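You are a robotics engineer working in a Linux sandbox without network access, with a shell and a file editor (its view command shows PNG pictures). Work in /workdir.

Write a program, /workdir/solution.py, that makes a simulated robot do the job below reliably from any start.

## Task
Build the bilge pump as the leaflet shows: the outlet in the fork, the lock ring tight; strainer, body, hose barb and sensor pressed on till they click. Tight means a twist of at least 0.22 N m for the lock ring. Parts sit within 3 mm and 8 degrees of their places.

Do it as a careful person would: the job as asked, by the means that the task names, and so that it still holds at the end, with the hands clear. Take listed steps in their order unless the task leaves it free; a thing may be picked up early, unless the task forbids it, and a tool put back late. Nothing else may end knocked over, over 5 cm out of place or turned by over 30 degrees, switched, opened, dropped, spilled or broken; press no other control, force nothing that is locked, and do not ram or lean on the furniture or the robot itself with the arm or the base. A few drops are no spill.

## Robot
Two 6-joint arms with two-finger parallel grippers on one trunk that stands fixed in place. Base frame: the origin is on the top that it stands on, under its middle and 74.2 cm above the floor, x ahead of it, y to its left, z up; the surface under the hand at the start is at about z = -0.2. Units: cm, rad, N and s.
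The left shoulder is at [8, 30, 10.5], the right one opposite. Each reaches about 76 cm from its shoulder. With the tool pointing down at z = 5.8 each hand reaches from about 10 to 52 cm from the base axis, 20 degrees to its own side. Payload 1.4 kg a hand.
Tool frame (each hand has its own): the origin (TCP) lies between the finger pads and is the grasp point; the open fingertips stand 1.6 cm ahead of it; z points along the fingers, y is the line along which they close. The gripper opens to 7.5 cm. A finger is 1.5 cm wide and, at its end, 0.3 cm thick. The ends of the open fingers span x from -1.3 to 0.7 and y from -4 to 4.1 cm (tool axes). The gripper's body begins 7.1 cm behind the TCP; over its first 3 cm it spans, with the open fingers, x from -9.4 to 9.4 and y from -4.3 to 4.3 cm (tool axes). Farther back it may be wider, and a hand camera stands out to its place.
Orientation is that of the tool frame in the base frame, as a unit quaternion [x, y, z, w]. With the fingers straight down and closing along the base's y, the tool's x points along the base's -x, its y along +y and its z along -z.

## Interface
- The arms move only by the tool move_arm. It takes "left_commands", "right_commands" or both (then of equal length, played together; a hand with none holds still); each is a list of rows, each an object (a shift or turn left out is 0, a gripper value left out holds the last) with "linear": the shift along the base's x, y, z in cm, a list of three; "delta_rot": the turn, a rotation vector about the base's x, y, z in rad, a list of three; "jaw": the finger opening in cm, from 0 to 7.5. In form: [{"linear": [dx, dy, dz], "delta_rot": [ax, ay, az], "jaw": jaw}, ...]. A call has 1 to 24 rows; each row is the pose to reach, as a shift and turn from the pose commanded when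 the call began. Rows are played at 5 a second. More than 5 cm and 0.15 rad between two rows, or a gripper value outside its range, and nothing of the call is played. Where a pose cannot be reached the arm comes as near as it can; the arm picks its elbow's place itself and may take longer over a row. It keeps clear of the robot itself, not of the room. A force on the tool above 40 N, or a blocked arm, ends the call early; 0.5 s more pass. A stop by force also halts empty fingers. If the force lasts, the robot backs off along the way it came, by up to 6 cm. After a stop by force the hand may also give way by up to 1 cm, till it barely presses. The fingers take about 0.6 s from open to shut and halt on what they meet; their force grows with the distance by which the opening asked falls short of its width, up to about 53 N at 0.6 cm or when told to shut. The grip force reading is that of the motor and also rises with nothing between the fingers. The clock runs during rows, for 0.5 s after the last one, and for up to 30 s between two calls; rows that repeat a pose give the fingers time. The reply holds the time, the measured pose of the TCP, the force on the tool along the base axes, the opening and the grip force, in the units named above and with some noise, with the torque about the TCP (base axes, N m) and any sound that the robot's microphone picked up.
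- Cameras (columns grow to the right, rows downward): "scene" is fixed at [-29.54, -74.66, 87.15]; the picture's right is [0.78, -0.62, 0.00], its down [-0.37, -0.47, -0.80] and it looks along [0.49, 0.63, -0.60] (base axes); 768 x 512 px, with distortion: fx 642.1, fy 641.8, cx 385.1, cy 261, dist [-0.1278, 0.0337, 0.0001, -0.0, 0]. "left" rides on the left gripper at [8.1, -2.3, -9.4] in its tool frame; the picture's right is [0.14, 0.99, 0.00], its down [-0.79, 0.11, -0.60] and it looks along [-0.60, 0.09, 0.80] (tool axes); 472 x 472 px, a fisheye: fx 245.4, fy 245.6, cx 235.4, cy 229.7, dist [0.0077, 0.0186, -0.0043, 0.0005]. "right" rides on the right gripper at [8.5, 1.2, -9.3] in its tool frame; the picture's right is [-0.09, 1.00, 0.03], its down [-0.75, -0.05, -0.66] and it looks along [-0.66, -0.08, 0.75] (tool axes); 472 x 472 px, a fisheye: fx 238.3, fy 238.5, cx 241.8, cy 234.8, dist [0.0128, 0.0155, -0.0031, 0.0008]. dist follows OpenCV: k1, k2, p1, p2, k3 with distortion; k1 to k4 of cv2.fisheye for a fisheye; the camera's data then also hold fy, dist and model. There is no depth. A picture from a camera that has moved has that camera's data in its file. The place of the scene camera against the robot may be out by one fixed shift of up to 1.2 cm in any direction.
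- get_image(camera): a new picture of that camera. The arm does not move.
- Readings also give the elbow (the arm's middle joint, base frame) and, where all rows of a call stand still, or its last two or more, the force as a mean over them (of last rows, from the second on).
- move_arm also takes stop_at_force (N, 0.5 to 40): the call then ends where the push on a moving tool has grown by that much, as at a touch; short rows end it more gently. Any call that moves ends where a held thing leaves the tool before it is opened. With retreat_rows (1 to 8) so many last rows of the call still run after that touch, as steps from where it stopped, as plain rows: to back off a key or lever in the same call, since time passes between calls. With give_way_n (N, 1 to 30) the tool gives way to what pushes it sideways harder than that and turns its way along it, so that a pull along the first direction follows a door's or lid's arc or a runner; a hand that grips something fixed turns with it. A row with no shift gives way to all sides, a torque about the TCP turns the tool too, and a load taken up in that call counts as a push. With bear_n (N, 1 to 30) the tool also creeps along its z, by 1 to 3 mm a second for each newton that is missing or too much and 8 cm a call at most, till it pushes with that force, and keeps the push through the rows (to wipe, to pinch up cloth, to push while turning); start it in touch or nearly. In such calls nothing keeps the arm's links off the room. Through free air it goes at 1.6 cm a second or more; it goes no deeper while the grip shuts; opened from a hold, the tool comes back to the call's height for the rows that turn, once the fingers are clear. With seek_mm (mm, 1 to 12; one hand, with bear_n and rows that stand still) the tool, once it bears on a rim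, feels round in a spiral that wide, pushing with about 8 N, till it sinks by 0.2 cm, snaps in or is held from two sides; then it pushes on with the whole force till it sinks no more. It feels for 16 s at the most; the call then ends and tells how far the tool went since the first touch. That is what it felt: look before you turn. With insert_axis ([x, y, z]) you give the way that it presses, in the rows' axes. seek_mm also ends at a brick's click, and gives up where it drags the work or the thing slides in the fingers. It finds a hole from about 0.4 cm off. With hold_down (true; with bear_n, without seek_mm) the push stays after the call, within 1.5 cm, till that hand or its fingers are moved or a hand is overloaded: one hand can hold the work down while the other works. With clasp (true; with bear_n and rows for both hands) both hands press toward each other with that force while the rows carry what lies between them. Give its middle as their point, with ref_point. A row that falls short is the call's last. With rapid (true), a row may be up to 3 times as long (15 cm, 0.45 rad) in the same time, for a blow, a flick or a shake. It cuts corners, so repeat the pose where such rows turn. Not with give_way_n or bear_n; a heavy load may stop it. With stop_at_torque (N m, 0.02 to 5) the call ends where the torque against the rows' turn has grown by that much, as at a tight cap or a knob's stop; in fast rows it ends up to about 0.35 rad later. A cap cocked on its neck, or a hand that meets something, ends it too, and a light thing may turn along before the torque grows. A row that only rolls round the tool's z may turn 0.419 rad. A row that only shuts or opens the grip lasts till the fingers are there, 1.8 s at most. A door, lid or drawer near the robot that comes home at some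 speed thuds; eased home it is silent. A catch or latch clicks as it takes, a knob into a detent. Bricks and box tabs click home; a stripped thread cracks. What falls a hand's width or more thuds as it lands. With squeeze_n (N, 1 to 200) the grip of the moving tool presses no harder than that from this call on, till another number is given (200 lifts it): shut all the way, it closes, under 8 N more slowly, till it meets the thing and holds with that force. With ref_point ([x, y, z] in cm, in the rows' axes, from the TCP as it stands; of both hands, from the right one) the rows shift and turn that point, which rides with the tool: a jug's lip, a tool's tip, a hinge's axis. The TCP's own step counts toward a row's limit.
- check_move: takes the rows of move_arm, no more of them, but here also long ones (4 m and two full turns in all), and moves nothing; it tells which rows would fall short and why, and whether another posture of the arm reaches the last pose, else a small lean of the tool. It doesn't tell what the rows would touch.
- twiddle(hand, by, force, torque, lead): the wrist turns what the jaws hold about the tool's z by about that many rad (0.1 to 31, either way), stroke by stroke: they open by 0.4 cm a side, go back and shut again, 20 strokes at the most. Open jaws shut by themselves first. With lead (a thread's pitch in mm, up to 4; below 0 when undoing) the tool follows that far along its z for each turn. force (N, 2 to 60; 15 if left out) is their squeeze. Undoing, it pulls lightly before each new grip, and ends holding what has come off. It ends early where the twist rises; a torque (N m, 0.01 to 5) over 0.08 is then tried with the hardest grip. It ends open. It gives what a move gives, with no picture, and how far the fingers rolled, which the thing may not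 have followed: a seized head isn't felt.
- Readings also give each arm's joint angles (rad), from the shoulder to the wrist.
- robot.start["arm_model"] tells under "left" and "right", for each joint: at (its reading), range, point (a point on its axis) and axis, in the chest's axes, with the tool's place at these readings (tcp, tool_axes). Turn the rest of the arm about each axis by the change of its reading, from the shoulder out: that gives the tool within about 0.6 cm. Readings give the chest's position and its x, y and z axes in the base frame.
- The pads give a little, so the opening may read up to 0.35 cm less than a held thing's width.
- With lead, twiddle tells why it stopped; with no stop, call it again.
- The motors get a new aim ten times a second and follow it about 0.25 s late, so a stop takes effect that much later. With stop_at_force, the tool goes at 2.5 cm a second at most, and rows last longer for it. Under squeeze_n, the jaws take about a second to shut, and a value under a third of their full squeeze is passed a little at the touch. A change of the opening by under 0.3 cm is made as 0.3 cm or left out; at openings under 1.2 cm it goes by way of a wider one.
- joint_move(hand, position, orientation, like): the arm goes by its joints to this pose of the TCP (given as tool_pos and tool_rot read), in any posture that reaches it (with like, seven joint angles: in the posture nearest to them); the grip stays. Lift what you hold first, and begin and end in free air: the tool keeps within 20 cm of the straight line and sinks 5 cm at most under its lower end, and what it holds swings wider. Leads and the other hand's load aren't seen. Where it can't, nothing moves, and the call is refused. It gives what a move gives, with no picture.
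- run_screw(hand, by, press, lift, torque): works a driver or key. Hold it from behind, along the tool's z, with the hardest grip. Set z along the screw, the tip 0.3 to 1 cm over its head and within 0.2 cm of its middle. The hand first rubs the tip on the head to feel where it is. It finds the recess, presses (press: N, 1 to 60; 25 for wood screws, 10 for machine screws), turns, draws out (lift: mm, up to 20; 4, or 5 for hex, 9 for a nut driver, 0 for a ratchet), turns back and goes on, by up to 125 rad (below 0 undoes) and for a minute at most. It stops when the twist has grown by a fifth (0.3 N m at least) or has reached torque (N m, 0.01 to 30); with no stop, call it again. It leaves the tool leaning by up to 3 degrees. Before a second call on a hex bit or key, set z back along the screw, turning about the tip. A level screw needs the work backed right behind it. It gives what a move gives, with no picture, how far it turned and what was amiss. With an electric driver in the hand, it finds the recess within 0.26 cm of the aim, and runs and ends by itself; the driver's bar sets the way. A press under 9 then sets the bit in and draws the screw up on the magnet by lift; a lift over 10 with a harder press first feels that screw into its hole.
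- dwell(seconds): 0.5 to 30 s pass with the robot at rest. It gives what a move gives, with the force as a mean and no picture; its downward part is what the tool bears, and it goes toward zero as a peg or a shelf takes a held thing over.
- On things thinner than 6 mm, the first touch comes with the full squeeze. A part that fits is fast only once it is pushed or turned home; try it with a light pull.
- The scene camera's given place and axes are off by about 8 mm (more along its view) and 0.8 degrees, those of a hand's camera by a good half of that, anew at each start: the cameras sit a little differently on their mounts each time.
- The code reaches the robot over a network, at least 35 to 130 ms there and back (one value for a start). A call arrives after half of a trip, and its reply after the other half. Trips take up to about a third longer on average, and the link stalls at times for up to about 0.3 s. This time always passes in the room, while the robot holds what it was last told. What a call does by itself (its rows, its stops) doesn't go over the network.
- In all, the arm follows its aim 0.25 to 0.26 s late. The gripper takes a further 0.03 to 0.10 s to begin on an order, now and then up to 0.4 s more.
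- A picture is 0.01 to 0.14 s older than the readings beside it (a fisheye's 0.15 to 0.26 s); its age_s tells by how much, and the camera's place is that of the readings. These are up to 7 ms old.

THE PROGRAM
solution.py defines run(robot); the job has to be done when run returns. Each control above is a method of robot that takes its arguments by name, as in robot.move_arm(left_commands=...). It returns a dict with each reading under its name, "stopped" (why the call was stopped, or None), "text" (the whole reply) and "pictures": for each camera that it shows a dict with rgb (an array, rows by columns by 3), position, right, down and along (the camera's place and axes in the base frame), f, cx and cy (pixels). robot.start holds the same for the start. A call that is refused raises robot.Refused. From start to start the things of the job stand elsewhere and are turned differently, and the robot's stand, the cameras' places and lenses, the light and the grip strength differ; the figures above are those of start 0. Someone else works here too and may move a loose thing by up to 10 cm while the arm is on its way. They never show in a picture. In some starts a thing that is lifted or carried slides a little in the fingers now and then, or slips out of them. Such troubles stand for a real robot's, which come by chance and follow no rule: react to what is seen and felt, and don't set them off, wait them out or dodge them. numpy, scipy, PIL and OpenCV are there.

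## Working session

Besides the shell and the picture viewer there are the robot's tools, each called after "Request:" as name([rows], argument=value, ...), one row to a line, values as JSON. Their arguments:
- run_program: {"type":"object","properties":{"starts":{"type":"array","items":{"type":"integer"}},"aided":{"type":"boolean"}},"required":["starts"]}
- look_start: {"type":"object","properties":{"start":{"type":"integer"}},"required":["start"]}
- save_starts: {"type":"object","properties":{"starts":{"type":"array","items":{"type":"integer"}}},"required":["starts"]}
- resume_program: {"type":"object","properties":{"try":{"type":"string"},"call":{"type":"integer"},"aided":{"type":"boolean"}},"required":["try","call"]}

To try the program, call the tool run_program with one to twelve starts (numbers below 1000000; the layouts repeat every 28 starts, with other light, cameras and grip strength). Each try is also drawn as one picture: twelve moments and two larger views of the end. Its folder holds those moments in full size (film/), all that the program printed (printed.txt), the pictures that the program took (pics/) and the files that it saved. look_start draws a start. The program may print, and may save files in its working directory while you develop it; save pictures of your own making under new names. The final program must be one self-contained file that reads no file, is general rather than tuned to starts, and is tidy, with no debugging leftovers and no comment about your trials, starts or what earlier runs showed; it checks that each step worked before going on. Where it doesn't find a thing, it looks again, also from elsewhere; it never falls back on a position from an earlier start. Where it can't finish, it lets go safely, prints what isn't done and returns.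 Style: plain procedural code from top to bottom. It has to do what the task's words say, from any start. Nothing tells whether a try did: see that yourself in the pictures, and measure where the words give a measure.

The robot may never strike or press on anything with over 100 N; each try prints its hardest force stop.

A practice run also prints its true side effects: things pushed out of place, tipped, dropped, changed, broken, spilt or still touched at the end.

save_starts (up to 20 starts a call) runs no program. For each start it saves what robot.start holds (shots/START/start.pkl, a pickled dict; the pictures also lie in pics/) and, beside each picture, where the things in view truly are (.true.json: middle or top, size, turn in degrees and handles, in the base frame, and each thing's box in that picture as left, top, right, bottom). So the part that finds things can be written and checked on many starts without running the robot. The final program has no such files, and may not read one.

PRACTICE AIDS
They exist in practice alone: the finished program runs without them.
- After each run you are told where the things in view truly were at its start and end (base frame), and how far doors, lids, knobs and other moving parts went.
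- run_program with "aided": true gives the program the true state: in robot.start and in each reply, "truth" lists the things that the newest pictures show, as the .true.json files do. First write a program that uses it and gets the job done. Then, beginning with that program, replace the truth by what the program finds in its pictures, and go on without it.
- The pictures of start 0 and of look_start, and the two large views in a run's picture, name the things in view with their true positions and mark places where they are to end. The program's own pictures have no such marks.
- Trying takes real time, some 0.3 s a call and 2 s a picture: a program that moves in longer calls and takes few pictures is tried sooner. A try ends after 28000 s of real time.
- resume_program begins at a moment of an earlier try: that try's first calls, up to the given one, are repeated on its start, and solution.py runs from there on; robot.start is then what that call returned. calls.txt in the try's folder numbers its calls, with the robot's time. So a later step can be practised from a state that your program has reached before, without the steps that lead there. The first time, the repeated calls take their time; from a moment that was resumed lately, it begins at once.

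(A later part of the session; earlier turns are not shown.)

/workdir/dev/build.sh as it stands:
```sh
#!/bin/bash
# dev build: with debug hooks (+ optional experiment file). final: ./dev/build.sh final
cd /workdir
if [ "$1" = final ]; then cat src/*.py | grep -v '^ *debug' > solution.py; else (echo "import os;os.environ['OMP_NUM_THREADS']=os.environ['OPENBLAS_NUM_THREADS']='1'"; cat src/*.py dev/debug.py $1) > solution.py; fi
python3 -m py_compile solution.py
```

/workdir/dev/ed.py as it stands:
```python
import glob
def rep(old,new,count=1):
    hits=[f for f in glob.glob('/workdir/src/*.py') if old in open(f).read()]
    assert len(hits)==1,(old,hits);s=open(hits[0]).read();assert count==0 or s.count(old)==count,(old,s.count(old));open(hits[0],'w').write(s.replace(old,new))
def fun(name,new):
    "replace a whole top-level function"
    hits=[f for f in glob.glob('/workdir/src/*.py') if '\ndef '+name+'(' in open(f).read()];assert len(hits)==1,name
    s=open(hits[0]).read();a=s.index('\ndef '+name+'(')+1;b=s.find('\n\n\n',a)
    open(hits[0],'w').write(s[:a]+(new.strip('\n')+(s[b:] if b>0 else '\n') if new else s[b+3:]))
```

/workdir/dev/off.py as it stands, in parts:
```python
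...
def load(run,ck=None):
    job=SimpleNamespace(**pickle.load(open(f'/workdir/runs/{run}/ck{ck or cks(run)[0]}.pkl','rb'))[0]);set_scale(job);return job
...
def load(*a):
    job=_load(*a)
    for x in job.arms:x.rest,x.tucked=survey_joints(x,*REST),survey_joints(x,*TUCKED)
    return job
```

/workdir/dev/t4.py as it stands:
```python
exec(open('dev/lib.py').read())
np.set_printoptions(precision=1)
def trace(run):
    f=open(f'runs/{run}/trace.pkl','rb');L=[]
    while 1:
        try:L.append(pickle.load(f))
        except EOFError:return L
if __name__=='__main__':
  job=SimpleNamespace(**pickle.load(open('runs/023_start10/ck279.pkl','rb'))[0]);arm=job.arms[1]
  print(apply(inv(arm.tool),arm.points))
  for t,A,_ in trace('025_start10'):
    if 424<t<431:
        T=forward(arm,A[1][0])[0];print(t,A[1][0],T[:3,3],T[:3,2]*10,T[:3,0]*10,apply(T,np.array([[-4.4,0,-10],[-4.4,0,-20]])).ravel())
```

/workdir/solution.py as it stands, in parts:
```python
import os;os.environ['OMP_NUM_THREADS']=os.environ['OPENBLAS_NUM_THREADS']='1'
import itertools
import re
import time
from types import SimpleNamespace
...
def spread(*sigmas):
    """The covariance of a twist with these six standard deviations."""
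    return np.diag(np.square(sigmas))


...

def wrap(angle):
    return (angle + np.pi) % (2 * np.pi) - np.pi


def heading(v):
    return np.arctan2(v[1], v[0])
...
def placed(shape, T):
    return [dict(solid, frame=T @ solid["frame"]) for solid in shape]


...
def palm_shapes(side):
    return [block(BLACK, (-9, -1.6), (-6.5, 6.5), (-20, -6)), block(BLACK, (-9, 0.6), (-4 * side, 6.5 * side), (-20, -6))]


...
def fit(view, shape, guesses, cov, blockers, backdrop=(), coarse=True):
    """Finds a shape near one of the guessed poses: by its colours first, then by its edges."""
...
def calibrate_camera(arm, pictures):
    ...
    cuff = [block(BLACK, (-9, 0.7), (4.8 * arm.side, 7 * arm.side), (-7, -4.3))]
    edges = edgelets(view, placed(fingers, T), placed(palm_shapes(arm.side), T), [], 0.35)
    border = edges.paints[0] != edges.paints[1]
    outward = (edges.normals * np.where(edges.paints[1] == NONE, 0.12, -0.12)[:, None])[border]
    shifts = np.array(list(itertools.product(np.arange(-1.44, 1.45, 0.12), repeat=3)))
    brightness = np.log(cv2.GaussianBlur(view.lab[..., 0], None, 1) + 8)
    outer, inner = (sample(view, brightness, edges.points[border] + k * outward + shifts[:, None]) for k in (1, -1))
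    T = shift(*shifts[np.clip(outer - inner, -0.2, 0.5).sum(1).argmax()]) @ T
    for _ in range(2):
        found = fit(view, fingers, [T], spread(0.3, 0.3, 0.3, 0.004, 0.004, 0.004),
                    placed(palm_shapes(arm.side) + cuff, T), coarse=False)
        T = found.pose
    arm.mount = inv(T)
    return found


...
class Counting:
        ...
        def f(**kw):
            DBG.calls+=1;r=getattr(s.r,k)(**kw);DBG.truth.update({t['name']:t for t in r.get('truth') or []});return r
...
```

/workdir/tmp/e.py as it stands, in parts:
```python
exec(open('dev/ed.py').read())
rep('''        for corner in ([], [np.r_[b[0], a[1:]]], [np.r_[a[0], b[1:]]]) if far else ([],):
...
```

```bash
cd /workdir && for r in 123 124 121; do echo "== $r"; grep -n -B7 -A2 "SETBACK" runs/033_start$r/log.txt | grep -v "settle\|find " | sed "s/  */ /g" | cut -c1-260 | head -44; done
```

```text
== 123
287-503 gap [-0.125 0.051 -0.032] 2.4 ('TRUE', [33.2, 27.7, 6.0], [4.9, 7.1], 136.0, 1)
288-503 gap [-0.125 0.051 -0.032] 2.4 ('TRUE', [33.2, 27.7, 6.0], [4.9, 7.1], 136.0, 1)
289-506 #50 seated insert c1.00 e0.81 n59 [-0.044 -0.014 -0.094 0.002 0. 0. ] ('TRUE', [33.2, 27.7, 6.0], [4.9, 7.1], 136.0, 0)
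290-508 CHECKPOINT 379 hose barb cpu 52
291-508 ===== hose barb left 3.572 [21.266 25.267 1.401] (array([29.878, 45.099]), 0.3000000000000001)
292-517 #51 part hose barb c0.91 e0.79 n102 [-0.148 -0.175 0.267] 0.137 1.789
293-519 >> [('stopped', "stopped in row 1 (left hand): the arm was blocked (arm near the robot's body); the commanded pose is now the measured one"), ('stopped in row 1 (left hand)', "the arm was blocked (arm near the robot's body); the commanded pose is now t
294:519 SETBACK hose barb stopped in row 1 (left hand): the arm was blocked (arm near the robot's body); the commanded pose is now the measured one
295-524 CHECKPOINT 389 hose barb cpu 56
296-524 unreachable [20.213 28.572 1.922] [-0.459 -0.103 2.484 1.197 0.853 -1.798] left hand would fall short: row 6, 7, 8, 9, 10, 11, 12, 13, 14, 15, 16, 17 (row 6: the arm would meet the robot's body; short by 0.4 cm and 0.262 rad; another posture of the arm
== 124
97-188 gap [-0.123 -0.002 -0.197] 13.4 ('TRUE', [26.3, 2.8, 3.4], [0.5, 6.2], -85.0, 0)
98-189 gap [ 0.013 0.093 -0.014] -3.4 ('TRUE', [26.3, 2.8, 3.4], [0.5, 6.2], -85.0, 0)
99-192 #21 seated body c0.65 e0.78 n269 [-0.092 0.031 0.054 -0.003 0.001 -0.003] ('TRUE', [26.3, 2.8, 3.4], [0.5, 6.2], -85.0, 0)
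100-194 CHECKPOINT 136 seal ring cpu 27
101-194 ===== seal ring left 5.434 [14.305 29.348 -0.67 ] None
102-201 #22 part seal ring c0.80 e0.93 n149 [-0.19 0.008 0.081] 0.147 0.008
103-203 >> [('left hand out of reach, approached as far as the arm can', "row 1 (row 1: the arm would meet the robot's body; short by 0.3 cm and 0.017 rad)")]
104:203 SETBACK seal ring the arm fell short
105-213 CHECKPOINT 151 seal ring cpu 28
106-215 unreachable [16.219 30.219 1.122] [ 0.428 -0.304 2.604 0.969 1.651 -0.562] left hand would fall short: row 13, 14, 15, 16, 17 (row 13: the arm would meet the robot's body; short by 2.5 cm and 0.017 rad; no clear posture reaches the last pose from here;
--
118-237 gripped seal ring 0.43 0.421 59.6 ('TRUE', [14.9, 28.8, -0.3], [-0.9, 0.2], -94.0, 4)
119:238 SETBACK seal ring a pose is out of reach
120-243 #25 held seal ring c0.87 e0.93 n122 [0.458 0.18 0.182 0.143 0.124 0.064] 0.31 SLID
121-245 gap [-0.038 0.048 0.502] 0.0 ('TRUE', [33.4, 18.2, -0.1], [-0.4, 0.3], -165.0, 2)
== 121
1-75 CHECKPOINT 35 strainer cpu 27
2-75 ===== strainer left 0.351 [24.402 9.864 -0.876] None
3-80 #1 part strainer c0.12 e0.06 n167 [ 2.891 -3.423 0.472] 0.425 0.001
4-80 #2 part strainer c0.12 e0.10 n153 [ 1.682 -4.598 1.929] 0.342 0.598
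6:80 SETBACK strainer it is no longer where it was
7-81 CHECKPOINT 40 strainer cpu 29
8-81 ===== strainer left 0.341 [19.124 11.94 -0.787] None
9-85 #3 part strainer c0.15 e0.37 n231 [-3.163 0.853 -0.682] -0.775 0.003
10-85 #4 part strainer c0.11 e0.09 n214 [-0.391 -0.796 -0.672] -1.491 0.272
12:85 SETBACK strainer it is no longer where it was
13-87 CHECKPOINT 45 strainer cpu 30
14-87 ===== strainer left 0.454 [15.598 13.437 -0.669] None
```

```bash
cd /workdir && grep -n "calibrate_camera" dev/*.py | head; cat > tmp/e1.py <<'EOF'
exec(open('dev/ed.py').read())
rep('''    for _ in range(2):
        found = fit(view, fingers, [T], spread(0.3, 0.3, 0.3, 0.004, 0.004, 0.004),
                    placed(palm_shapes(arm.side) + cuff, T), coarse=False)
        T = found.pose
    arm.mount = inv(T)
    return found
''','''    for _ in range(2):
        T = fit(view, fingers, [T], spread(0.3, 0.3, 0.3, 0.004, 0.004, 0.004),
                placed(palm_shapes(arm.side) + cuff, T), coarse=False).pose
    arm.mount = inv(T)
''')
rep('''import itertools
import re
''','''"""Builds the bilge pump on its plate.

The hand cameras look the table over, and solid models of the plate and the parts are fitted to their pictures.
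The plate also serves to calibrate the arms. Each part is then taken, stood up or handed over if need be, lined up
with its seat by eye, set in by feel, pressed or screwed home, and checked. Units: cm, rad and N.
"""
import itertools
import re
''')
EOF
python3 tmp/e1.py; dev/build.sh final; python3 -m pyflakes solution.py 2>&1 | head; cat > dev/unused.py <<'EOF'
import ast,collections,re
src=open('solution.py').read(); tree=ast.parse(src)
words=collections.Counter(re.findall(r'[A-Za-z_]\w*',src))
for n in tree.body:
    if isinstance(n,(ast.FunctionDef,ast.ClassDef)) and words[n.name]<2: print('unused',n.name)
    if isinstance(n,ast.Assign):
        for t in ast.walk(n):
            if isinstance(t,ast.Name) and isinstance(t.ctx,ast.Store) and words[t.id]<2: print('unused',t.id)
    if isinstance(n,ast.FunctionDef):
        st={t.id for t in ast.walk(n) if isinstance(t,ast.Name) and isinstance(t.ctx,ast.Store)}|{a.arg for f in ast.walk(n) if isinstance(f,ast.FunctionDef) for a in f.args.args}
        ld={t.id for t in ast.walk(n) if isinstance(t,ast.Name) and isinstance(t.ctx,ast.Load)}
        if st-ld-{'_'}: print(n.name,st-ld-{'_'})
import builtins
glob={n.name for n in tree.body if isinstance(n,(ast.FunctionDef,ast.ClassDef))}|{t.id for n in tree.body if not isinstance(n,ast.FunctionDef) for t in ast.walk(n) if isinstance(t,ast.Name) and isinstance(t.ctx,ast.Store)}|{(a.asname or a.name) for n in tree.body if isinstance(n,(ast.Import,ast.ImportFrom)) for a in n.names}|set(dir(builtins))
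for n in tree.body:
    if isinstance(n,ast.FunctionDef):
        st={t.id for t in ast.walk(n) if isinstance(t,ast.Name) and isinstance(t.ctx,ast.Store)}|{a.arg for f in ast.walk(n) if isinstance(f,ast.arguments) for a in f.args+[x for x in (f.vararg,f.kwarg) if x]}|{f.name for f in ast.walk(n) if isinstance(f,(ast.FunctionDef,ast.ExceptHandler))}
        ld={t.id for t in ast.walk(n) if isinstance(t,ast.Name) and isinstance(t.ctx,ast.Load)}
        if ld-st-glob: print('UNDEFINED',n.name,ld-st-glob)
print('lines',src.count('\n'),'longest',max(map(len,src.split('\n'))),'over120',sum(len(l)>120 for l in src.split('\n')),'debug' in src,'truth' in src)
EOF
python3 dev/unused.py
```

```text
dev/t1.py:8:        P=[dict(l[3],play=np.zeros(6)) for l in L if l[1]==arm.name];f=calibrate_camera(arm,P);views+=[make_view(arm,p) for p in P]
python3.13: No module named pyflakes
unused wrap
map_clutter {'total'}
unused run
lines 1793 longest 134 over120 30 False False
```

```bash
cd /workdir && grep -ln "wrap(" dev/*.py; cat > tmp/e1.py <<'EOF'
exec(open('dev/ed.py').read())
rep('''def wrap(angle):
    return (angle + np.pi) % (2 * np.pi) - np.pi


''','')
EOF
python3 tmp/e1.py; grep -n "wrap(" dev/debug.py | head -3; dev/build.sh final; python3 dev/unused.py
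```

```text
dev/b1.py
map_clutter {'total'}
unused run
lines 1789 longest 134 over120 30 False False
```

Request:
run_program(starts=[140,141,142,143,144,145,146,147,148,149,150,151], aided=false)

```text
start 140: the program ran to its end; ended at 633 s after 498 calls; force stops 0; side effects: none; picture: runs/034_start140/film.png
truly, at the start (base frame, cm): impeller middle [19.5, 14.2, 1.0], turned 77.0 degrees; seal ring middle [29.8, 26.7, 0.1], turned 150.0 degrees; motor cartridge middle [22.8, -1.3, 2.9], turned -131.0 degrees; strainer base middle [41.6, 6.8, 1.0], turned -159.0 degrees; pump body middle [43.1, 16.0, 2.7], turned -157.0 degrees; lock ring middle [34.4, -4.9, 0.8], turned -129.0 degrees; hose barb middle [41.1, -1.5, 1.2], turned -86.0 degrees; water level sensor middle [18.1, -13.6, 1.5], turned 69.0 degrees; red plug middle [36.3, -27.3, 0.6], turned -114.0 degrees; red plug middle [37.1, -33.2, 0.6], turned -84.0 degrees; red lead middle [26.4, -29.2, 0.1]; blue plug middle [39.9, -48.7, 0.6], turned -111.0 degrees; leaflet middle [63.6, 11.4, 13.5], turned -88.0 degrees
truly, at the end (base frame, cm): motor cartridge middle [30.7, 17.3, 8.3], turned -103.0 degrees; strainer base middle [30.7, 17.3, 1.6], turned 159.0 degrees; pump body middle [30.8, 15.3, 4.0], turned -87.0 degrees; lock ring middle [30.7, 17.3, 6.9], turned 151.0 degrees; hose barb middle [31.0, 11.9, 6.9], turned -8.0 degrees; water level sensor middle [31.6, 5.3, 2.1], turned 94.0 degrees; blue plug middle [39.9, -48.7, 0.6], turned -111.0 degrees; red lead middle [26.4, -29.2, 0.1]; red plug middle [37.1, -33.2, 0.6], turned -84.0 degrees; red plug middle [36.3, -27.3, 0.6], turned -114.0 degrees
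The seal ring: it is no longer where it was
The seal ring: it is no longer where it was
The pump is built.

start 141: the program ran to its end; ended at 591 s after 441 calls; force stops 0; side effects: none; picture: runs/034_start141/film.png
truly, at the start (base frame, cm): impeller middle [18.8, 18.7, 0.8], turned -162.0 degrees; seal ring middle [45.7, -5.0, -0.2], turned 97.0 degrees; motor cartridge middle [15.3, 11.7, 2.7], turned 146.0 degrees; non-return insert middle [43.6, 10.3, 0.7], turned -164.0 degrees; strainer base middle [10.1, -13.2, 0.8], turned 144.0 degrees; pump body middle [40.2, 24.6, 2.5], turned 105.0 degrees; lock ring middle [22.4, 2.5, 0.5], turned -47.0 degrees; hose barb middle [26.7, -17.7, 1.0], turned 165.0 degrees; water level sensor middle [28.6, 16.7, 1.3], turned -144.0 degrees; red plug middle [31.2, -37.8, 0.3], turned -141.0 degrees; red plug middle [35.6, -44.3, 0.3], turned -101.0 degrees; red lead middle [24.2, -37.8, -0.2]; blue plug middle [34.8, -58.2, 0.3], turned -95.0 degrees; leaflet middle [63.6, 3.2, 13.4], turned -82.0 degrees
truly, at the end (base frame, cm): motor cartridge middle [30.8, 6.0, 8.4], turned 159.0 degrees; strainer base middle [30.8, 5.9, 1.4], turned 164.0 degrees; pump body middle [31.0, 3.8, 4.0], turned -85.0 degrees; lock ring middle [30.8, 5.9, 7.0], turned -180.0 degrees; hose barb middle [31.3, 0.3, 7.0], turned -165.0 degrees; water level sensor middle [32.1, -6.6, 1.9], turned -84.0 degrees; red lead middle [24.2, -37.8, -0.2]; red plug middle [35.6, -44.3, 0.3], turned -101.0 degrees; red plug middle [31.2, -37.8, 0.3], turned -141.0 degrees; blue plug middle [34.8, -58.2, 0.3], turned -95.0 degrees
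The pump is built.

start 142: the program ran to its end; ended at 645 s after 502 calls; force stops 0; side effects: none; picture: runs/034_start142/film.png
truly, at the start (base frame, cm): impeller middle [34.7, 29.0, 0.5], turned -162.0 degrees; seal ring middle [35.2, -18.3, -0.4], turned -49.0 degrees; motor cartridge middle [23.1, -26.7, 2.4], turned 56.0 degrees; non-return insert middle [41.5, -19.8, 0.5], turned -44.0 degrees; strainer base middle [42.5, 18.5, 0.5], turned 168.0 degrees; pump body middle [18.2, -5.7, 2.2], turned 61.0 degrees; lock ring middle [24.1, 22.7, 0.3], turned -25.0 degrees; hose barb middle [49.1, -27.4, 0.7], turned -62.0 degrees; water level sensor middle [46.4, -6.9, 1.0], turned -100.0 degrees; red plug middle [35.9, -38.1, 0.1], turned -125.0 degrees; red lead middle [24.5, -42.4, -0.4]; red plug middle [32.5, -54.0, 0.1], turned -116.0 degrees; blue plug middle [33.0, -56.2, 0.1], turned -92.0 degrees; leaflet middle [65.4, 5.0, 13.0], turned -87.0 degrees
truly, at the end (base frame, cm): motor cartridge middle [34.1, 2.8, 7.8], turned 128.0 degrees; strainer base middle [34.1, 2.8, 1.1], turned 123.0 degrees; pump body middle [34.1, 0.8, 3.6], turned -90.0 degrees; lock ring middle [34.1, 2.8, 6.4], turned -65.0 degrees; hose barb middle [34.0, -2.6, 6.5], turned 30.0 degrees; water level sensor middle [34.1, -9.3, 1.6], turned -89.0 degrees; red lead middle [24.5, -42.4, -0.4]; red plug middle [32.5, -54.0, 0.1], turned -116.0 degrees; blue plug middle [33.0, -56.2, 0.1], turned -92.0 degrees; red plug middle [35.9, -38.1, 0.1], turned -125.0 degrees
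The pump is built.

start 143: the program ran to its end; ended at 692 s after 538 calls; force stops 0; side effects: none; picture: runs/034_start143/film.png
truly, at the start (base frame, cm): impeller middle [43.8, 18.6, 1.0], turned 23.0 degrees; seal ring middle [18.3, 6.0, 0.1], turned -169.0 degrees; motor cartridge middle [22.6, -29.7, 2.9], turned 64.0 degrees; non-return insert middle [45.8, -5.8, 0.9], turned -128.0 degrees; strainer base middle [46.2, 3.9, 1.0], turned -89.0 degrees; pump body middle [35.2, 22.8, 2.7], turned -136.0 degrees; lock ring middle [19.4, 15.8, 0.7], turned -2.0 degrees; hose barb middle [31.2, -16.1, 1.2], turned 2.0 degrees; water level sensor middle [40.8, -20.1, 1.5], turned -63.0 degrees; red plug middle [33.2, -36.9, 0.6], turned -95.0 degrees; red lead middle [23.5, -44.9, 0.1]; red plug middle [34.1, -56.8, 0.6], turned -120.0 degrees; blue plug middle [27.3, -56.4, 0.5], turned -101.0 degrees; leaflet middle [66.3, -3.4, 12.4], turned -90.0 degrees
truly, at the end (base frame, cm): motor cartridge middle [34.0, 3.0, 8.3], turned 136.0 degrees; strainer base middle [33.9, 3.1, 1.6], turned -117.0 degrees; pump body middle [33.8, 1.0, 4.1], turned -93.0 degrees; lock ring middle [33.9, 3.1, 7.0], turned 82.0 degrees; hose barb middle [33.6, -2.4, 7.0], turned 50.0 degrees; water level sensor middle [33.4, -9.1, 2.1], turned -92.0 degrees; red lead middle [23.5, -44.9, 0.1]; blue plug middle [27.3, -56.4, 0.5], turned -101.0 degrees; red plug middle [34.1, -56.8, 0.6], turned -120.0 degrees; red plug middle [33.2, -36.9, 0.6], turned -95.0 degrees
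The body: it is no longer where it was
The cartridge: stopped in row 1 (right hand): the held thing left the tool; the commanded pose is now the measured one
The pump is built.

start 144: the program ran to its end; ended at 650 s after 502 calls; force stops 0; side effects: none; picture: runs/034_start144/film.png
truly, at the start (base frame, cm): impeller middle [23.4, 10.0, 1.1], turned -59.0 degrees; seal ring middle [50.2, -3.8, 0.1], turned 0.0 degrees; motor cartridge middle [24.8, -28.3, 2.9], turned 22.0 degrees; non-return insert middle [15.7, -10.8, 1.0], turned -151.0 degrees; strainer base middle [47.3, -14.2, 1.1], turned -97.0 degrees; pump body middle [33.0, -26.5, 2.7], turned -178.0 degrees; lock ring middle [34.6, 7.0, 0.8], turned -106.0 degrees; hose barb middle [47.4, -29.9, 1.2], turned 42.0 degrees; water level sensor middle [20.0, -16.6, 1.5], turned 163.0 degrees; red plug middle [30.3, -48.6, 0.6], turned -106.0 degrees; leaflet middle [66.1, -10.0, 12.1], turned -97.0 degrees; red lead middle [18.6, -52.5, 0.1]
truly, at the end (base frame, cm): motor cartridge middle [35.6, -4.2, 8.3], turned 59.0 degrees; non-return insert middle [34.8, -9.6, 6.2], turned 138.0 degrees; strainer base middle [35.5, -4.2, 1.6], turned -59.0 degrees; pump body middle [35.3, -6.2, 4.0], turned -97.0 degrees; lock ring middle [35.5, -4.2, 6.9], turned -98.0 degrees; hose barb middle [34.8, -9.5, 6.9], turned 77.0 degrees; water level sensor middle [34.2, -16.1, 2.1], turned 84.0 degrees; red plug middle [30.3, -48.6, 0.6], turned -106.0 degrees; red lead middle [18.6, -52.5, 0.1]; red plug middle [27.4, -61.5, 0.6], turned -102.0 degrees; blue plug middle [25.9, -70.5, 0.6], turned -68.0 degrees
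The pump is built.

start 145: the program ran to its end; ended at 584 s after 446 calls; force stops 0; side effects: none; picture: runs/034_start145/film.png
truly, at the start (base frame, cm): impeller middle [48.4, 3.7, 0.8], turned -24.0 degrees; seal ring middle [46.9, 31.4, -0.1], turned 95.0 degrees; motor cartridge middle [21.5, 12.2, 2.6], turned 16.0 degrees; non-return insert middle [37.3, -4.1, 0.7], turned 18.0 degrees; strainer base middle [45.3, -12.6, 0.8], turned 104.0 degrees; pump body middle [35.0, 28.0, 2.4], turned 31.0 degrees; lock ring middle [7.5, 8.8, 0.5], turned -67.0 degrees; hose barb middle [26.8, -11.5, 1.0], turned 169.0 degrees; water level sensor middle [21.0, 35.0, 1.3], turned 141.0 degrees; red plug middle [41.8, -25.4, 0.4], turned -52.0 degrees; red plug middle [40.8, -36.1, 0.4], turned -25.0 degrees; red lead middle [33.4, -37.1, -0.1]; blue plug middle [40.9, -53.1, 0.4], turned -127.0 degrees; leaflet middle [65.7, 10.4, 13.1], turned -84.0 degrees
truly, at the end (base frame, cm): motor cartridge middle [32.6, 14.5, 7.8], turned 34.0 degrees; strainer base middle [32.6, 14.4, 1.4], turned 170.0 degrees; pump body middle [32.7, 12.5, 3.7], turned -87.0 degrees; lock ring middle [32.6, 14.4, 6.5], turned 35.0 degrees; hose barb middle [32.9, 9.2, 6.5], turned -135.0 degrees; water level sensor middle [33.4, 2.8, 1.9], turned 94.0 degrees; red lead middle [33.4, -37.1, -0.1]; blue plug middle [40.9, -53.1, 0.4], turned -127.0 degrees; red plug middle [40.8, -36.1, 0.4], turned -25.0 degrees; red plug middle [41.8, -25.4, 0.4], turned -52.0 degrees
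The strainer: it is no longer where it was
The pump is built.

start 146: the program ran to its end; ended at 652 s after 502 calls; force stops 0; side effects: none; picture: runs/034_start146/film.png
truly, at the start (base frame, cm): impeller middle [14.1, -18.1, 0.4], turned 88.0 degrees; seal ring middle [25.5, 15.4, -0.6], turned 128.0 degrees; motor cartridge middle [37.3, -4.8, 2.3], turned -54.0 degrees; non-return insert middle [32.5, -23.3, 0.3], turned 154.0 degrees; strainer base middle [9.1, 7.3, 0.4], turned 26.0 degrees; pump body middle [31.5, 6.1, 2.1], turned -84.0 degrees; lock ring middle [39.0, 17.1, 0.1], turned -41.0 degrees; hose barb middle [36.3, -14.7, 0.7], turned 143.0 degrees; water level sensor middle [19.7, 4.1, 0.9], turned -98.0 degrees; red plug middle [34.1, -46.7, -0.1], turned -120.0 degrees; red lead middle [26.1, -48.5, -0.6]; red plug middle [38.4, -54.2, -0.1], turned -98.0 degrees; leaflet middle [62.4, -7.6, 13.4], turned -90.0 degrees; blue plug middle [33.7, -65.3, -0.1], turned -76.0 degrees
truly, at the end (base frame, cm): motor cartridge middle [30.4, 0.0, 8.0], turned -40.0 degrees; strainer base middle [30.4, 0.0, 1.0], turned -4.0 degrees; pump body middle [30.4, -2.1, 3.6], turned -89.0 degrees; lock ring middle [30.4, 0.0, 6.6], turned -52.0 degrees; hose barb middle [30.5, -5.6, 6.6], turned 40.0 degrees; water level sensor middle [30.7, -12.5, 1.5], turned -89.0 degrees; red lead middle [26.1, -48.5, -0.6]; red plug middle [34.1, -46.7, -0.1], turned -120.0 degrees; red plug middle [38.4, -54.2, -0.1], turned -98.0 degrees; blue plug middle [33.7, -65.3, -0.1], turned -76.0 degrees
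The hose barb: there is no room for the hand
The pump is built.

start 147: the program ran to its end; ended at 704 s after 552 calls; force stops 0; side effects: none; picture: runs/034_start147/film.png
truly, at the start (base frame, cm): impeller middle [25.6, 7.6, 0.8], turned -157.0 degrees; seal ring middle [47.6, -13.2, -0.2], turned -148.0 degrees; motor cartridge middle [27.4, -21.0, 2.7], turned 47.0 degrees; non-return insert middle [41.8, 10.0, 0.7], turned 34.0 degrees; strainer base middle [32.7, 29.6, 0.8], turned -152.0 degrees; pump body middle [16.0, 3.8, 2.5], turned -166.0 degrees; lock ring middle [50.7, -3.9, 0.5], turned -65.0 degrees; hose barb middle [28.4, -30.2, 0.9], turned -169.0 degrees; water level sensor middle [23.0, -13.5, 1.3], turned 35.0 degrees; red plug middle [32.1, -37.4, 0.3], turned -79.0 degrees; red plug middle [33.5, -42.9, 0.3], turned -52.0 degrees; red lead middle [23.3, -44.4, -0.3]; blue plug middle [33.9, -55.4, 0.2], turned -27.0 degrees; leaflet middle [65.6, 4.8, 13.2], turned -86.0 degrees
truly, at the end (base frame, cm): motor cartridge middle [32.4, 8.1, 8.4], turned 77.0 degrees; strainer base middle [32.4, 8.2, 1.4], turned 137.0 degrees; pump body middle [32.5, 6.0, 4.0], turned -87.0 degrees; lock ring middle [32.4, 8.2, 7.0], turned 127.0 degrees; hose barb middle [32.7, 2.5, 7.0], turned 68.0 degrees; water level sensor middle [33.3, -4.6, 1.9], turned -86.0 degrees; red lead middle [23.3, -44.4, -0.3]; red plug middle [33.5, -42.9, 0.3], turned -52.0 degrees; blue plug middle [33.9, -55.4, 0.2], turned -27.0 degrees; red plug middle [32.1, -37.4, 0.3], turned -79.0 degrees
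The strainer: it is no longer where it was
The pump is built.

start 148: the program ran to its end; ended at 647 s after 519 calls; force stops 0; side effects: none; picture: runs/034_start148/film.png
truly, at the start (base frame, cm): impeller middle [49.7, 14.3, 0.9], turned -24.0 degrees; seal ring middle [23.1, -1.6, -0.1], turned -97.0 degrees; motor cartridge middle [21.1, 8.1, 2.7], turned -99.0 degrees; non-return insert middle [26.9, -13.9, 0.8], turned -140.0 degrees; strainer base middle [42.1, -21.2, 0.9], turned -126.0 degrees; pump body middle [42.9, 30.2, 2.5], turned 91.0 degrees; lock ring middle [26.4, 32.9, 0.6], turned 93.0 degrees; hose barb middle [43.3, 8.1, 1.0], turned 165.0 degrees; water level sensor middle [26.5, -27.3, 1.3], turned 81.0 degrees; red plug middle [31.9, -35.5, 0.4], turned -86.0 degrees; red plug middle [30.6, -41.1, 0.4], turned -37.0 degrees; blue plug middle [33.6, -49.9, 0.4], turned -115.0 degrees; red lead middle [22.0, -42.2, -0.1]; leaflet middle [66.6, 3.8, 13.8], turned -94.0 degrees
truly, at the end (base frame, cm): motor cartridge middle [36.4, 10.5, 8.0], turned -79.0 degrees; strainer base middle [36.3, 10.5, 1.4], turned -90.0 degrees; pump body middle [36.1, 8.6, 3.8], turned -97.0 degrees; lock ring middle [36.3, 10.5, 6.7], turned -87.0 degrees; hose barb middle [35.6, 5.3, 6.7], turned 4.0 degrees; water level sensor middle [34.9, -1.3, 1.9], turned 84.0 degrees; red lead middle [22.0, -42.2, -0.1]; red plug middle [30.6, -41.1, 0.4], turned -37.0 degrees; blue plug middle [33.6, -49.9, 0.4], turned -115.0 degrees; red plug middle [31.9, -35.5, 0.4], turned -86.0 degrees
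The pump is built.

start 149: the program ran to its end; ended at 564 s after 442 calls; force stops 0; side effects: none; picture: runs/034_start149/film.png
truly, at the start (base frame, cm): impeller middle [21.2, 21.3, 0.3], turned 133.0 degrees; seal ring middle [51.3, 8.8, -0.6], turned 40.0 degrees; motor cartridge middle [44.0, -20.1, 2.1], turned 55.0 degrees; non-return insert middle [44.6, -9.5, 0.2], turned -103.0 degrees; strainer base middle [26.1, 10.1, 0.3], turned 4.0 degrees; pump body middle [26.5, -0.2, 1.9], turned 101.0 degrees; lock ring middle [39.1, -9.0, 0.0], turned -10.0 degrees; hose barb middle [20.7, -8.2, 0.4], turned 27.0 degrees; water level sensor middle [44.0, 1.5, 0.8], turned -177.0 degrees; red plug middle [35.7, -33.6, -0.1], turned -84.0 degrees; red plug middle [36.9, -39.0, -0.1], turned -87.0 degrees; red lead middle [26.0, -38.3, -0.6]; blue plug middle [31.5, -50.7, -0.1], turned -120.0 degrees; leaflet middle [66.5, -2.8, 11.9], turned -87.0 degrees
truly, at the end (base frame, cm): motor cartridge middle [34.3, 12.5, 7.3], turned 90.0 degrees; strainer base middle [34.3, 12.5, 0.9], turned -59.0 degrees; pump body middle [34.2, 10.5, 3.2], turned -91.0 degrees; lock ring middle [34.3, 12.5, 6.0], turned 43.0 degrees; hose barb middle [34.2, 7.3, 6.0], turned 94.0 degrees; water level sensor middle [34.2, 0.9, 1.3], turned -90.0 degrees; red lead middle [26.0, -38.3, -0.6]; blue plug middle [31.5, -50.7, -0.1], turned -120.0 degrees; red plug middle [36.9, -39.0, -0.1], turned -87.0 degrees; red plug middle [35.7, -33.6, -0.1], turned -84.0 degrees
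The pump is built.

start 150: the program ran to its end; ended at 604 s after 479 calls; force stops 0; side effects: none; picture: runs/034_start150/film.png
truly, at the start (base frame, cm): impeller middle [13.8, 10.8, 1.1], turned -84.0 degrees; seal ring middle [48.1, 12.5, 0.1], turned -55.0 degrees; motor cartridge middle [16.9, -1.8, 2.9], turned 166.0 degrees; non-return insert middle [37.8, -7.8, 1.0], turned 103.0 degrees; strainer base middle [42.6, -13.5, 1.1], turned 90.0 degrees; pump body middle [37.1, 24.6, 2.7], turned -14.0 degrees; lock ring middle [27.2, 24.4, 0.8], turned -107.0 degrees; hose barb middle [37.0, -23.6, 1.2], turned 157.0 degrees; water level sensor middle [19.7, -15.0, 1.5], turned -60.0 degrees; red plug middle [38.0, -29.5, 0.6], turned -83.0 degrees; red plug middle [33.3, -41.7, 0.6], turned -126.0 degrees; red lead middle [25.5, -34.2, 0.1]; blue plug middle [34.5, -54.5, 0.6], turned -145.0 degrees; leaflet middle [64.3, 8.1, 13.5], turned -87.0 degrees
truly, at the end (base frame, cm): motor cartridge middle [31.1, 11.6, 8.3], turned -167.0 degrees; strainer base middle [31.1, 11.6, 1.6], turned 122.0 degrees; pump body middle [31.2, 9.5, 4.1], turned -88.0 degrees; lock ring middle [31.1, 11.6, 7.0], turned -75.0 degrees; hose barb middle [31.4, 6.1, 7.0], turned -31.0 degrees; water level sensor middle [31.8, -0.5, 2.1], turned -87.0 degrees; red plug middle [33.3, -41.7, 0.6], turned -126.0 degrees; blue plug middle [34.5, -54.5, 0.6], turned -145.0 degrees; red lead middle [25.5, -34.2, 0.1]; red plug middle [38.0, -29.5, 0.6], turned -83.0 degrees
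The pump is built.

start 151: the program ran to its end; ended at 817 s after 400 calls; force stops 0; side effects: none; picture: runs/034_start151/film.png
truly, at the start (base frame, cm): impeller middle [30.1, 63.2, 1.0], turned -178.0 degrees; seal ring middle [40.8, 9.3, 0.1], turned -155.0 degrees; motor cartridge middle [21.0, 5.2, 2.8], turned -138.0 degrees; non-return insert middle [30.1, -4.8, 0.9], turned 74.0 degrees; strainer base middle [35.8, 51.8, 1.0], turned -54.0 degrees; pump body middle [12.1, 49.0, 2.6], turned -55.0 degrees; lock ring middle [21.7, 16.1, 0.7], turned -84.0 degrees; water level sensor middle [44.4, 40.7, 1.5], turned 131.0 degrees; red plug middle [34.1, -24.0, 0.6], turned -90.0 degrees; blue plug middle [32.2, -34.0, 0.6], turned -87.0 degrees; red lead middle [24.7, -16.5, 0.1]; leaflet middle [63.5, 34.1, 13.0], turned -81.0 degrees; red plug middle [36.1, -6.4, 0.6], turned -66.0 degrees
truly, at the end (base frame, cm): impeller middle [33.0, 32.8, 2.3], turned 122.0 degrees; seal ring middle [40.8, 9.3, 0.1], turned -155.0 degrees; motor cartridge middle [21.0, 5.2, 2.8], turned -138.0 degrees; non-return insert middle [30.1, -4.8, 0.9], turned 74.0 degrees; strainer base middle [33.1, 32.8, 1.6], turned -22.0 degrees; pump body middle [12.1, 49.0, 2.6], turned -55.0 degrees; lock ring middle [21.7, 16.1, 0.7], turned -84.0 degrees; hose barb middle [20.1, 27.0, 1.2], turned 110.0 degrees; water level sensor middle [44.4, 40.7, 1.5], turned 131.0 degrees; blue plug middle [32.2, -34.0, 0.6], turned -87.0 degrees; red plug middle [34.1, -24.0, 0.6], turned -90.0 degrees; red lead middle [24.7, -16.5, 0.1]; leaflet middle [63.5, 34.1, 13.0], turned -81.0 degrees
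The body: it is not to be seen
The body: it is not to be seen
The body: it is not to be seen
The body: it is not to be seen
Stopped: the body could not be fitted
Not fitted: body, seal ring, cartridge, lock ring, insert, hose barb, sensor
```

```bash
cd /workdir; ls runs/034_start151 runs/034_start151/pics | head -40; cat dev/off.py; cat tmp/mont.py
```

```text
runs/034_start151:
calls.txt
film
film.png
pics
printed.txt
solution.py

runs/034_start151/pics:
000_left.json
000_left.png
000_right.json
000_right.png
000_scene.json
000_scene.png
002_left.json
002_left.png
004_left.json
004_left.png
007_left.json
007_left.png
009_left.json
009_left.png
012_left.json
012_left.png
014_left.json
014_left.png
016_left.json
016_left.png
019_left.json
019_left.png
023_right.json
023_right.png
025_right.json
025_right.png
028_right.json
028_right.png
030_right.json
030_right.png
033_right.json
__name__='x';exec(open('/workdir/dev/t4.py').read())
import json
np.set_printoptions(precision=2,legacy='1.25')
def debug_fit(*a):pass
def debug_truth(*a):pass
def cks(run):return sorted(int(f.split('ck')[-1][:-4]) for f in glob.glob(f'/workdir/runs/{run}/ck*.pkl'))
def load(run,ck=None):
    job=SimpleNamespace(**pickle.load(open(f'/workdir/runs/{run}/ck{ck or cks(run)[0]}.pkl','rb'))[0]);set_scale(job);return job
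def pics(run):return list(zip([int(l.split()[0]) for l in open(f'/workdir/runs/{run}/calls.txt') if 'get_image' in l],[f for n,f in pics_(run)]))
def pics_(run):return sorted((int(os.path.basename(f).split('_')[0]),f) for f in glob.glob(f'/workdir/runs/{run}/pics/*.png') if 'scene' not in f and '/000_' not in f)
def view_of(job,f,jaw=7.5):
    arm=job.arms['right' in f];p=json.load(open(f[:-4]+'.json'));p['rgb']=cv2.imread(f)[...,::-1].copy();p['play']=np.zeros(6);arm.jaw=jaw
    return make_view(arm,p)
_load=load
def load(*a):
    job=_load(*a)
    for x in job.arms:x.rest,x.tucked=survey_joints(x,*REST),survey_joints(x,*TUCKED)
    return job
import sys,cv2,numpy as np
def mont(ims,cols,out,scale=1):
    ims=[cv2.imread(i) if isinstance(i,str) else i for i in ims]
    ims=[cv2.resize(i,None,fx=scale,fy=scale,interpolation=cv2.INTER_AREA if scale<1 else cv2.INTER_CUBIC) for i in ims]
    h=max(i.shape[0] for i in ims);w=max(i.shape[1] for i in ims)
    rows=(len(ims)+cols-1)//cols
    M=np.zeros((h*rows,w*cols,3),np.uint8)
    for k,i in enumerate(ims):
        M[k//cols*h:k//cols*h+i.shape[0],k%cols*w:k%cols*w+i.shape[1]]=i
    cv2.imwrite(out,M)
if __name__=='__main__':
    mont(sys.argv[4:],int(sys.argv[2]),sys.argv[1],float(sys.argv[3]))
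```

View /workdir/runs/034_start151/film.png

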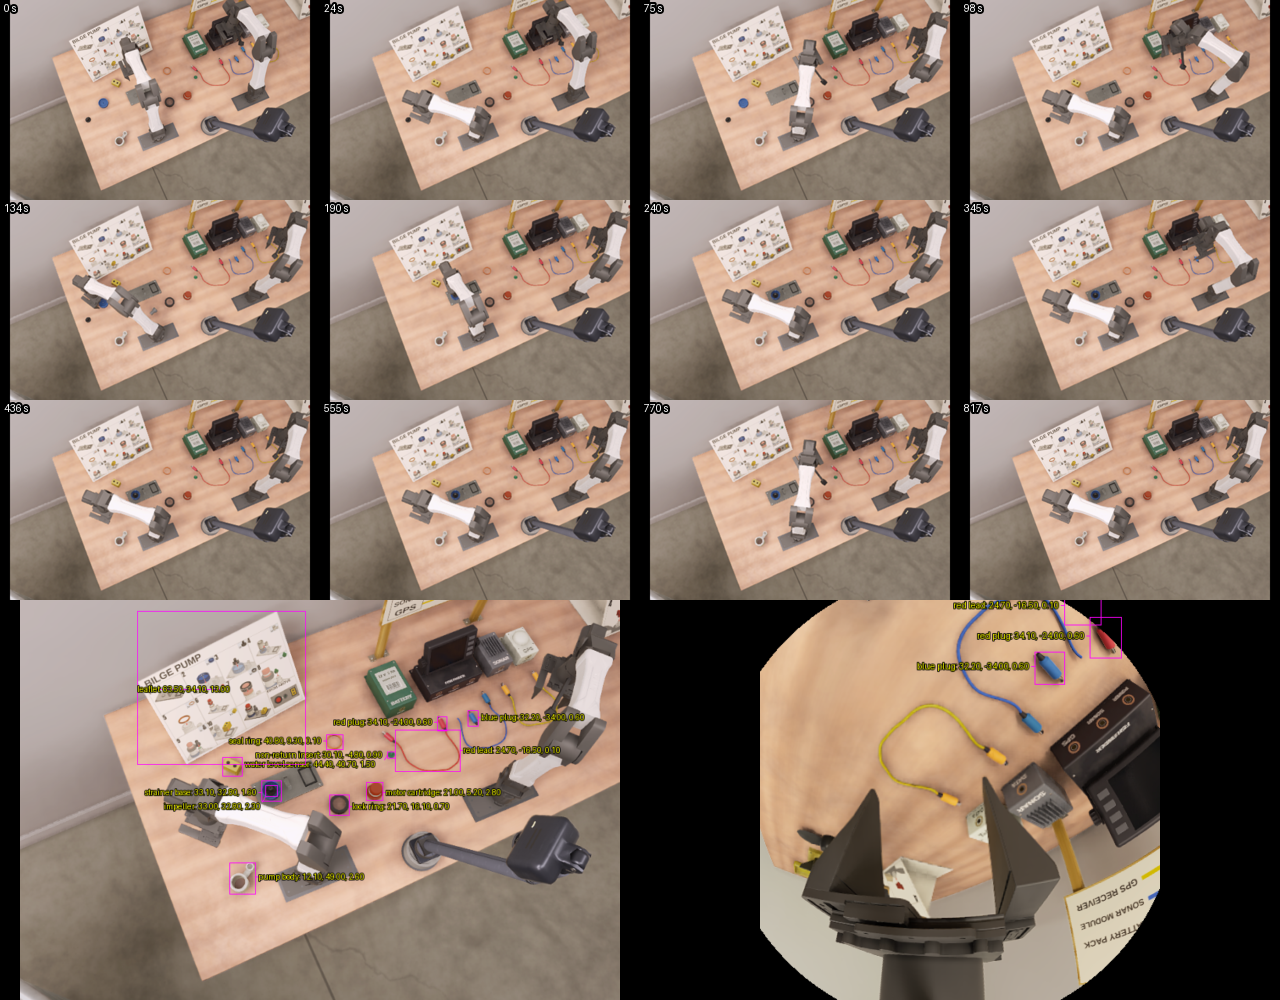

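```bash
cd /workdir && python3 tmp/mont.py tmp/m.png 4 0.7 $(ls runs/034_start151/pics/*left.png | sed -n '7,8p;10,11p') && cat dev/t4.py | head -20 && python3 - <<'EOF'
import pickle,glob
import numpy as np
P=[]
for s in range(40):
    try: th=pickle.load(open(f'shots/{s}/th.pkl','rb'))
    except Exception as e: print(s,e); continue
    if s==0: print(type(th), list(th)[:2] if not isinstance(th,dict) else list(th.items())[:2])
EOF
```

```text
exec(open('dev/lib.py').read())
np.set_printoptions(precision=1)
def trace(run):
    f=open(f'runs/{run}/trace.pkl','rb');L=[]
    while 1:
        try:L.append(pickle.load(f))
        except EOFError:return L
if __name__=='__main__':
  job=SimpleNamespace(**pickle.load(open('runs/023_start10/ck279.pkl','rb'))[0]);arm=job.arms[1]
  print(apply(inv(arm.tool),arm.points))
  for t,A,_ in trace('025_start10'):
    if 424<t<431:
        T=forward(arm,A[1][0])[0];print(t,A[1][0],T[:3,3],T[:3,2]*10,T[:3,0]*10,apply(T,np.array([[-4.4,0,-10],[-4.4,0,-20]])).ravel())
<class 'dict'> [('impeller', {'name': 'impeller', 'centre': [19.5, 14.2, 1.0], 'size': [3.3, 3.3, 2.5], 'yaw': 77.0, 'tilt': 0, 'foot_top_z': [-0.2, 2.3]}), ('seal ring', {'name': 'seal ring', 'centre': [29.8, 26.7, 0.1], 'size': [5.0, 5.0, 0.6], 'yaw': 150.0, 'tilt': 0, 'foot_top_z': [-0.2, 0.4]})]
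```

View /workdir/tmp/m.png

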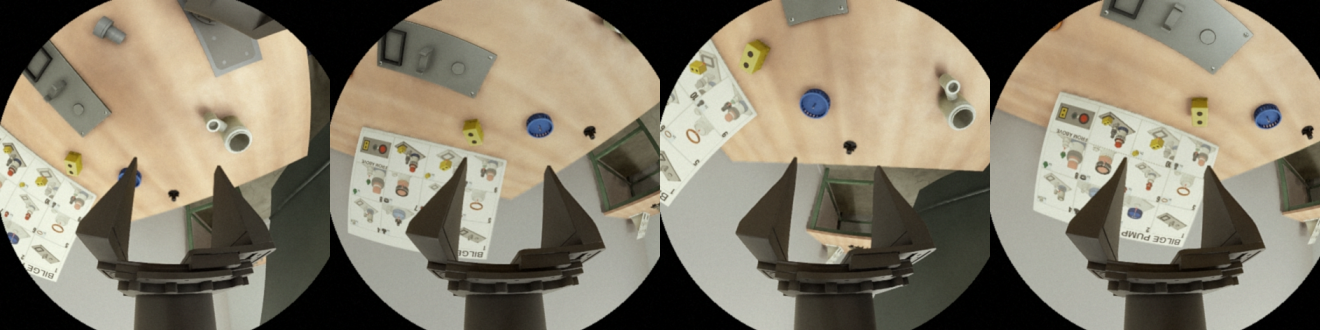

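```bash
cd /workdir && cat dev/b1.py dev/lib.py; cat runs/034_start151/pics/016_left.json | head -c 700
```

```text
exec(open('dev/off.py').read())
def truth0(s):return {TN[n]:t for n,t in pickle.load(open(f'shots/{s}/th.pkl','rb')).items() if n in TN} if os.path.exists(f'shots/{s}/th.pkl') else None
for run in sys.argv[1:]:
    run=os.path.basename(run);job=load(run);n0=cks(run)[0]
    views=[view_of(job,f) for n,f in pics(run) if n<n0];job.places={};t0=time.process_time()
    tr={TN[n]:t for n,t in [x for x in trace(run) if x[0]<=job.reply['time_s']][-1][2].items() if n in TN};out=[];S={}
    for name in ("cartridge", "sensor", "strainer", "body", "lock ring", "seal ring", "insert", "impeller", "hose barb"):
        DBG.clear();find_part(job,name,views);S[name]=sorted([round(float(d[4]),2) for d in DBG if d[0]=='find'])[::-1][:3]
    E={n:((corners(job,n,T).max(0)+corners(job,n,T).min(0))/2 if n!='body' else apply(T,np.array([2.1,0,3])*job.scale))-tr[n][0] for n,T in job.places.items() if n in tr};m=np.median(list(E.values()),0)
    for name in S:
        if name not in job.places:out.append((name,'MISSING',S[name]));continue
        if name not in E:continue
        T=job.places[name];e=np.linalg.norm(E[name]-m);yaw=np.radians(tr[name][1])
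        dy={'body':wrap(heading(T[:,0])-yaw),'sensor':wrap(2*(heading(T[:,0])-yaw))/2}.get(name,0)
        if e>1.3 or abs(dy)>.12 or abs(tilt_of(T)-np.radians(tr[name][2]))>.2 or S[name][0]<.3:out.append((name,round(e,1),round(dy,2),round(tilt_of(T),1),S[name]))
    print(run,'%.1fs'%(time.process_time()-t0),out,flush=True)
import sys,pickle,glob,os;sys.path.insert(0,'/workdir/dev')
for f in sorted(glob.glob('/workdir/src/*.py')):exec(compile(open(f).read(),f,'exec'))
from mont import mont
np.set_printoptions(suppress=True,linewidth=200,precision=3);cv2.setNumThreads(1)
TN={'impeller':'impeller','seal ring':'seal ring','motor cartridge':'cartridge','strainer base':'strainer','pump body':'body','lock ring':'lock ring','hose barb':'hose barb','water level sensor':'sensor','non-return insert':'insert'}
SC=pickle.load(open('/workdir/dev/scales.pkl','rb'))
def truepose(t,s):
    a=np.radians(t['yaw']);c=np.array(t['centre'],float)
    T=upright(np.r_[c[:2],t['foot_top_z'][0]],a)
    if t['name']=='pump body':T=T@shift(-2.1*s)
    if t['name']=='hose barb':T=upright(c,a)@pose(rot([0,np.radians(t['tilt']),0]))@shift(z=-2.2*s)
    return T
def canvas(view,z=2):return cv2.resize(view.lens['rgb'][...,::-1],None,fx=z,fy=z,interpolation=cv2.INTER_CUBIC)
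def draw(im,view,shape,T,col=(255,0,255),z=2,blockers=None):
    e=edgelets(view,placed(shape,T),view.hand if blockers is None else blockers,[],3*PIXEL*np.linalg.norm(T[:3,3]))
    for x,y in (project(view.lens,e.points)+.5)*z-.5:cv2.circle(im,(int(x*8),int(y*8)),7,col,-1,cv2.LINE_AA,3)
DBG=[]
def debug(*a):DBG.append(a)
{"position": [22.49, 34.97, 24.6], "right": [-0.5156, 0.8565, -0.0201], "down": [0.4743, 0.3049, 0.8259], "along": [0.7135, 0.4164, -0.5634], "f": 213.3, "cx": 248.0, "cy": 239.9, "fy": 213.5, "dist": [0.0394, 0.0178, -0.0063, 0.0021], "model": "fisheye", "age_s": 0.204}
```

Request:
save_starts(starts=[151])

```text
shots/151: start.pkl, pics/000_scene.true.json, pics/000_right.true.json, pics/000_left.true.json
```

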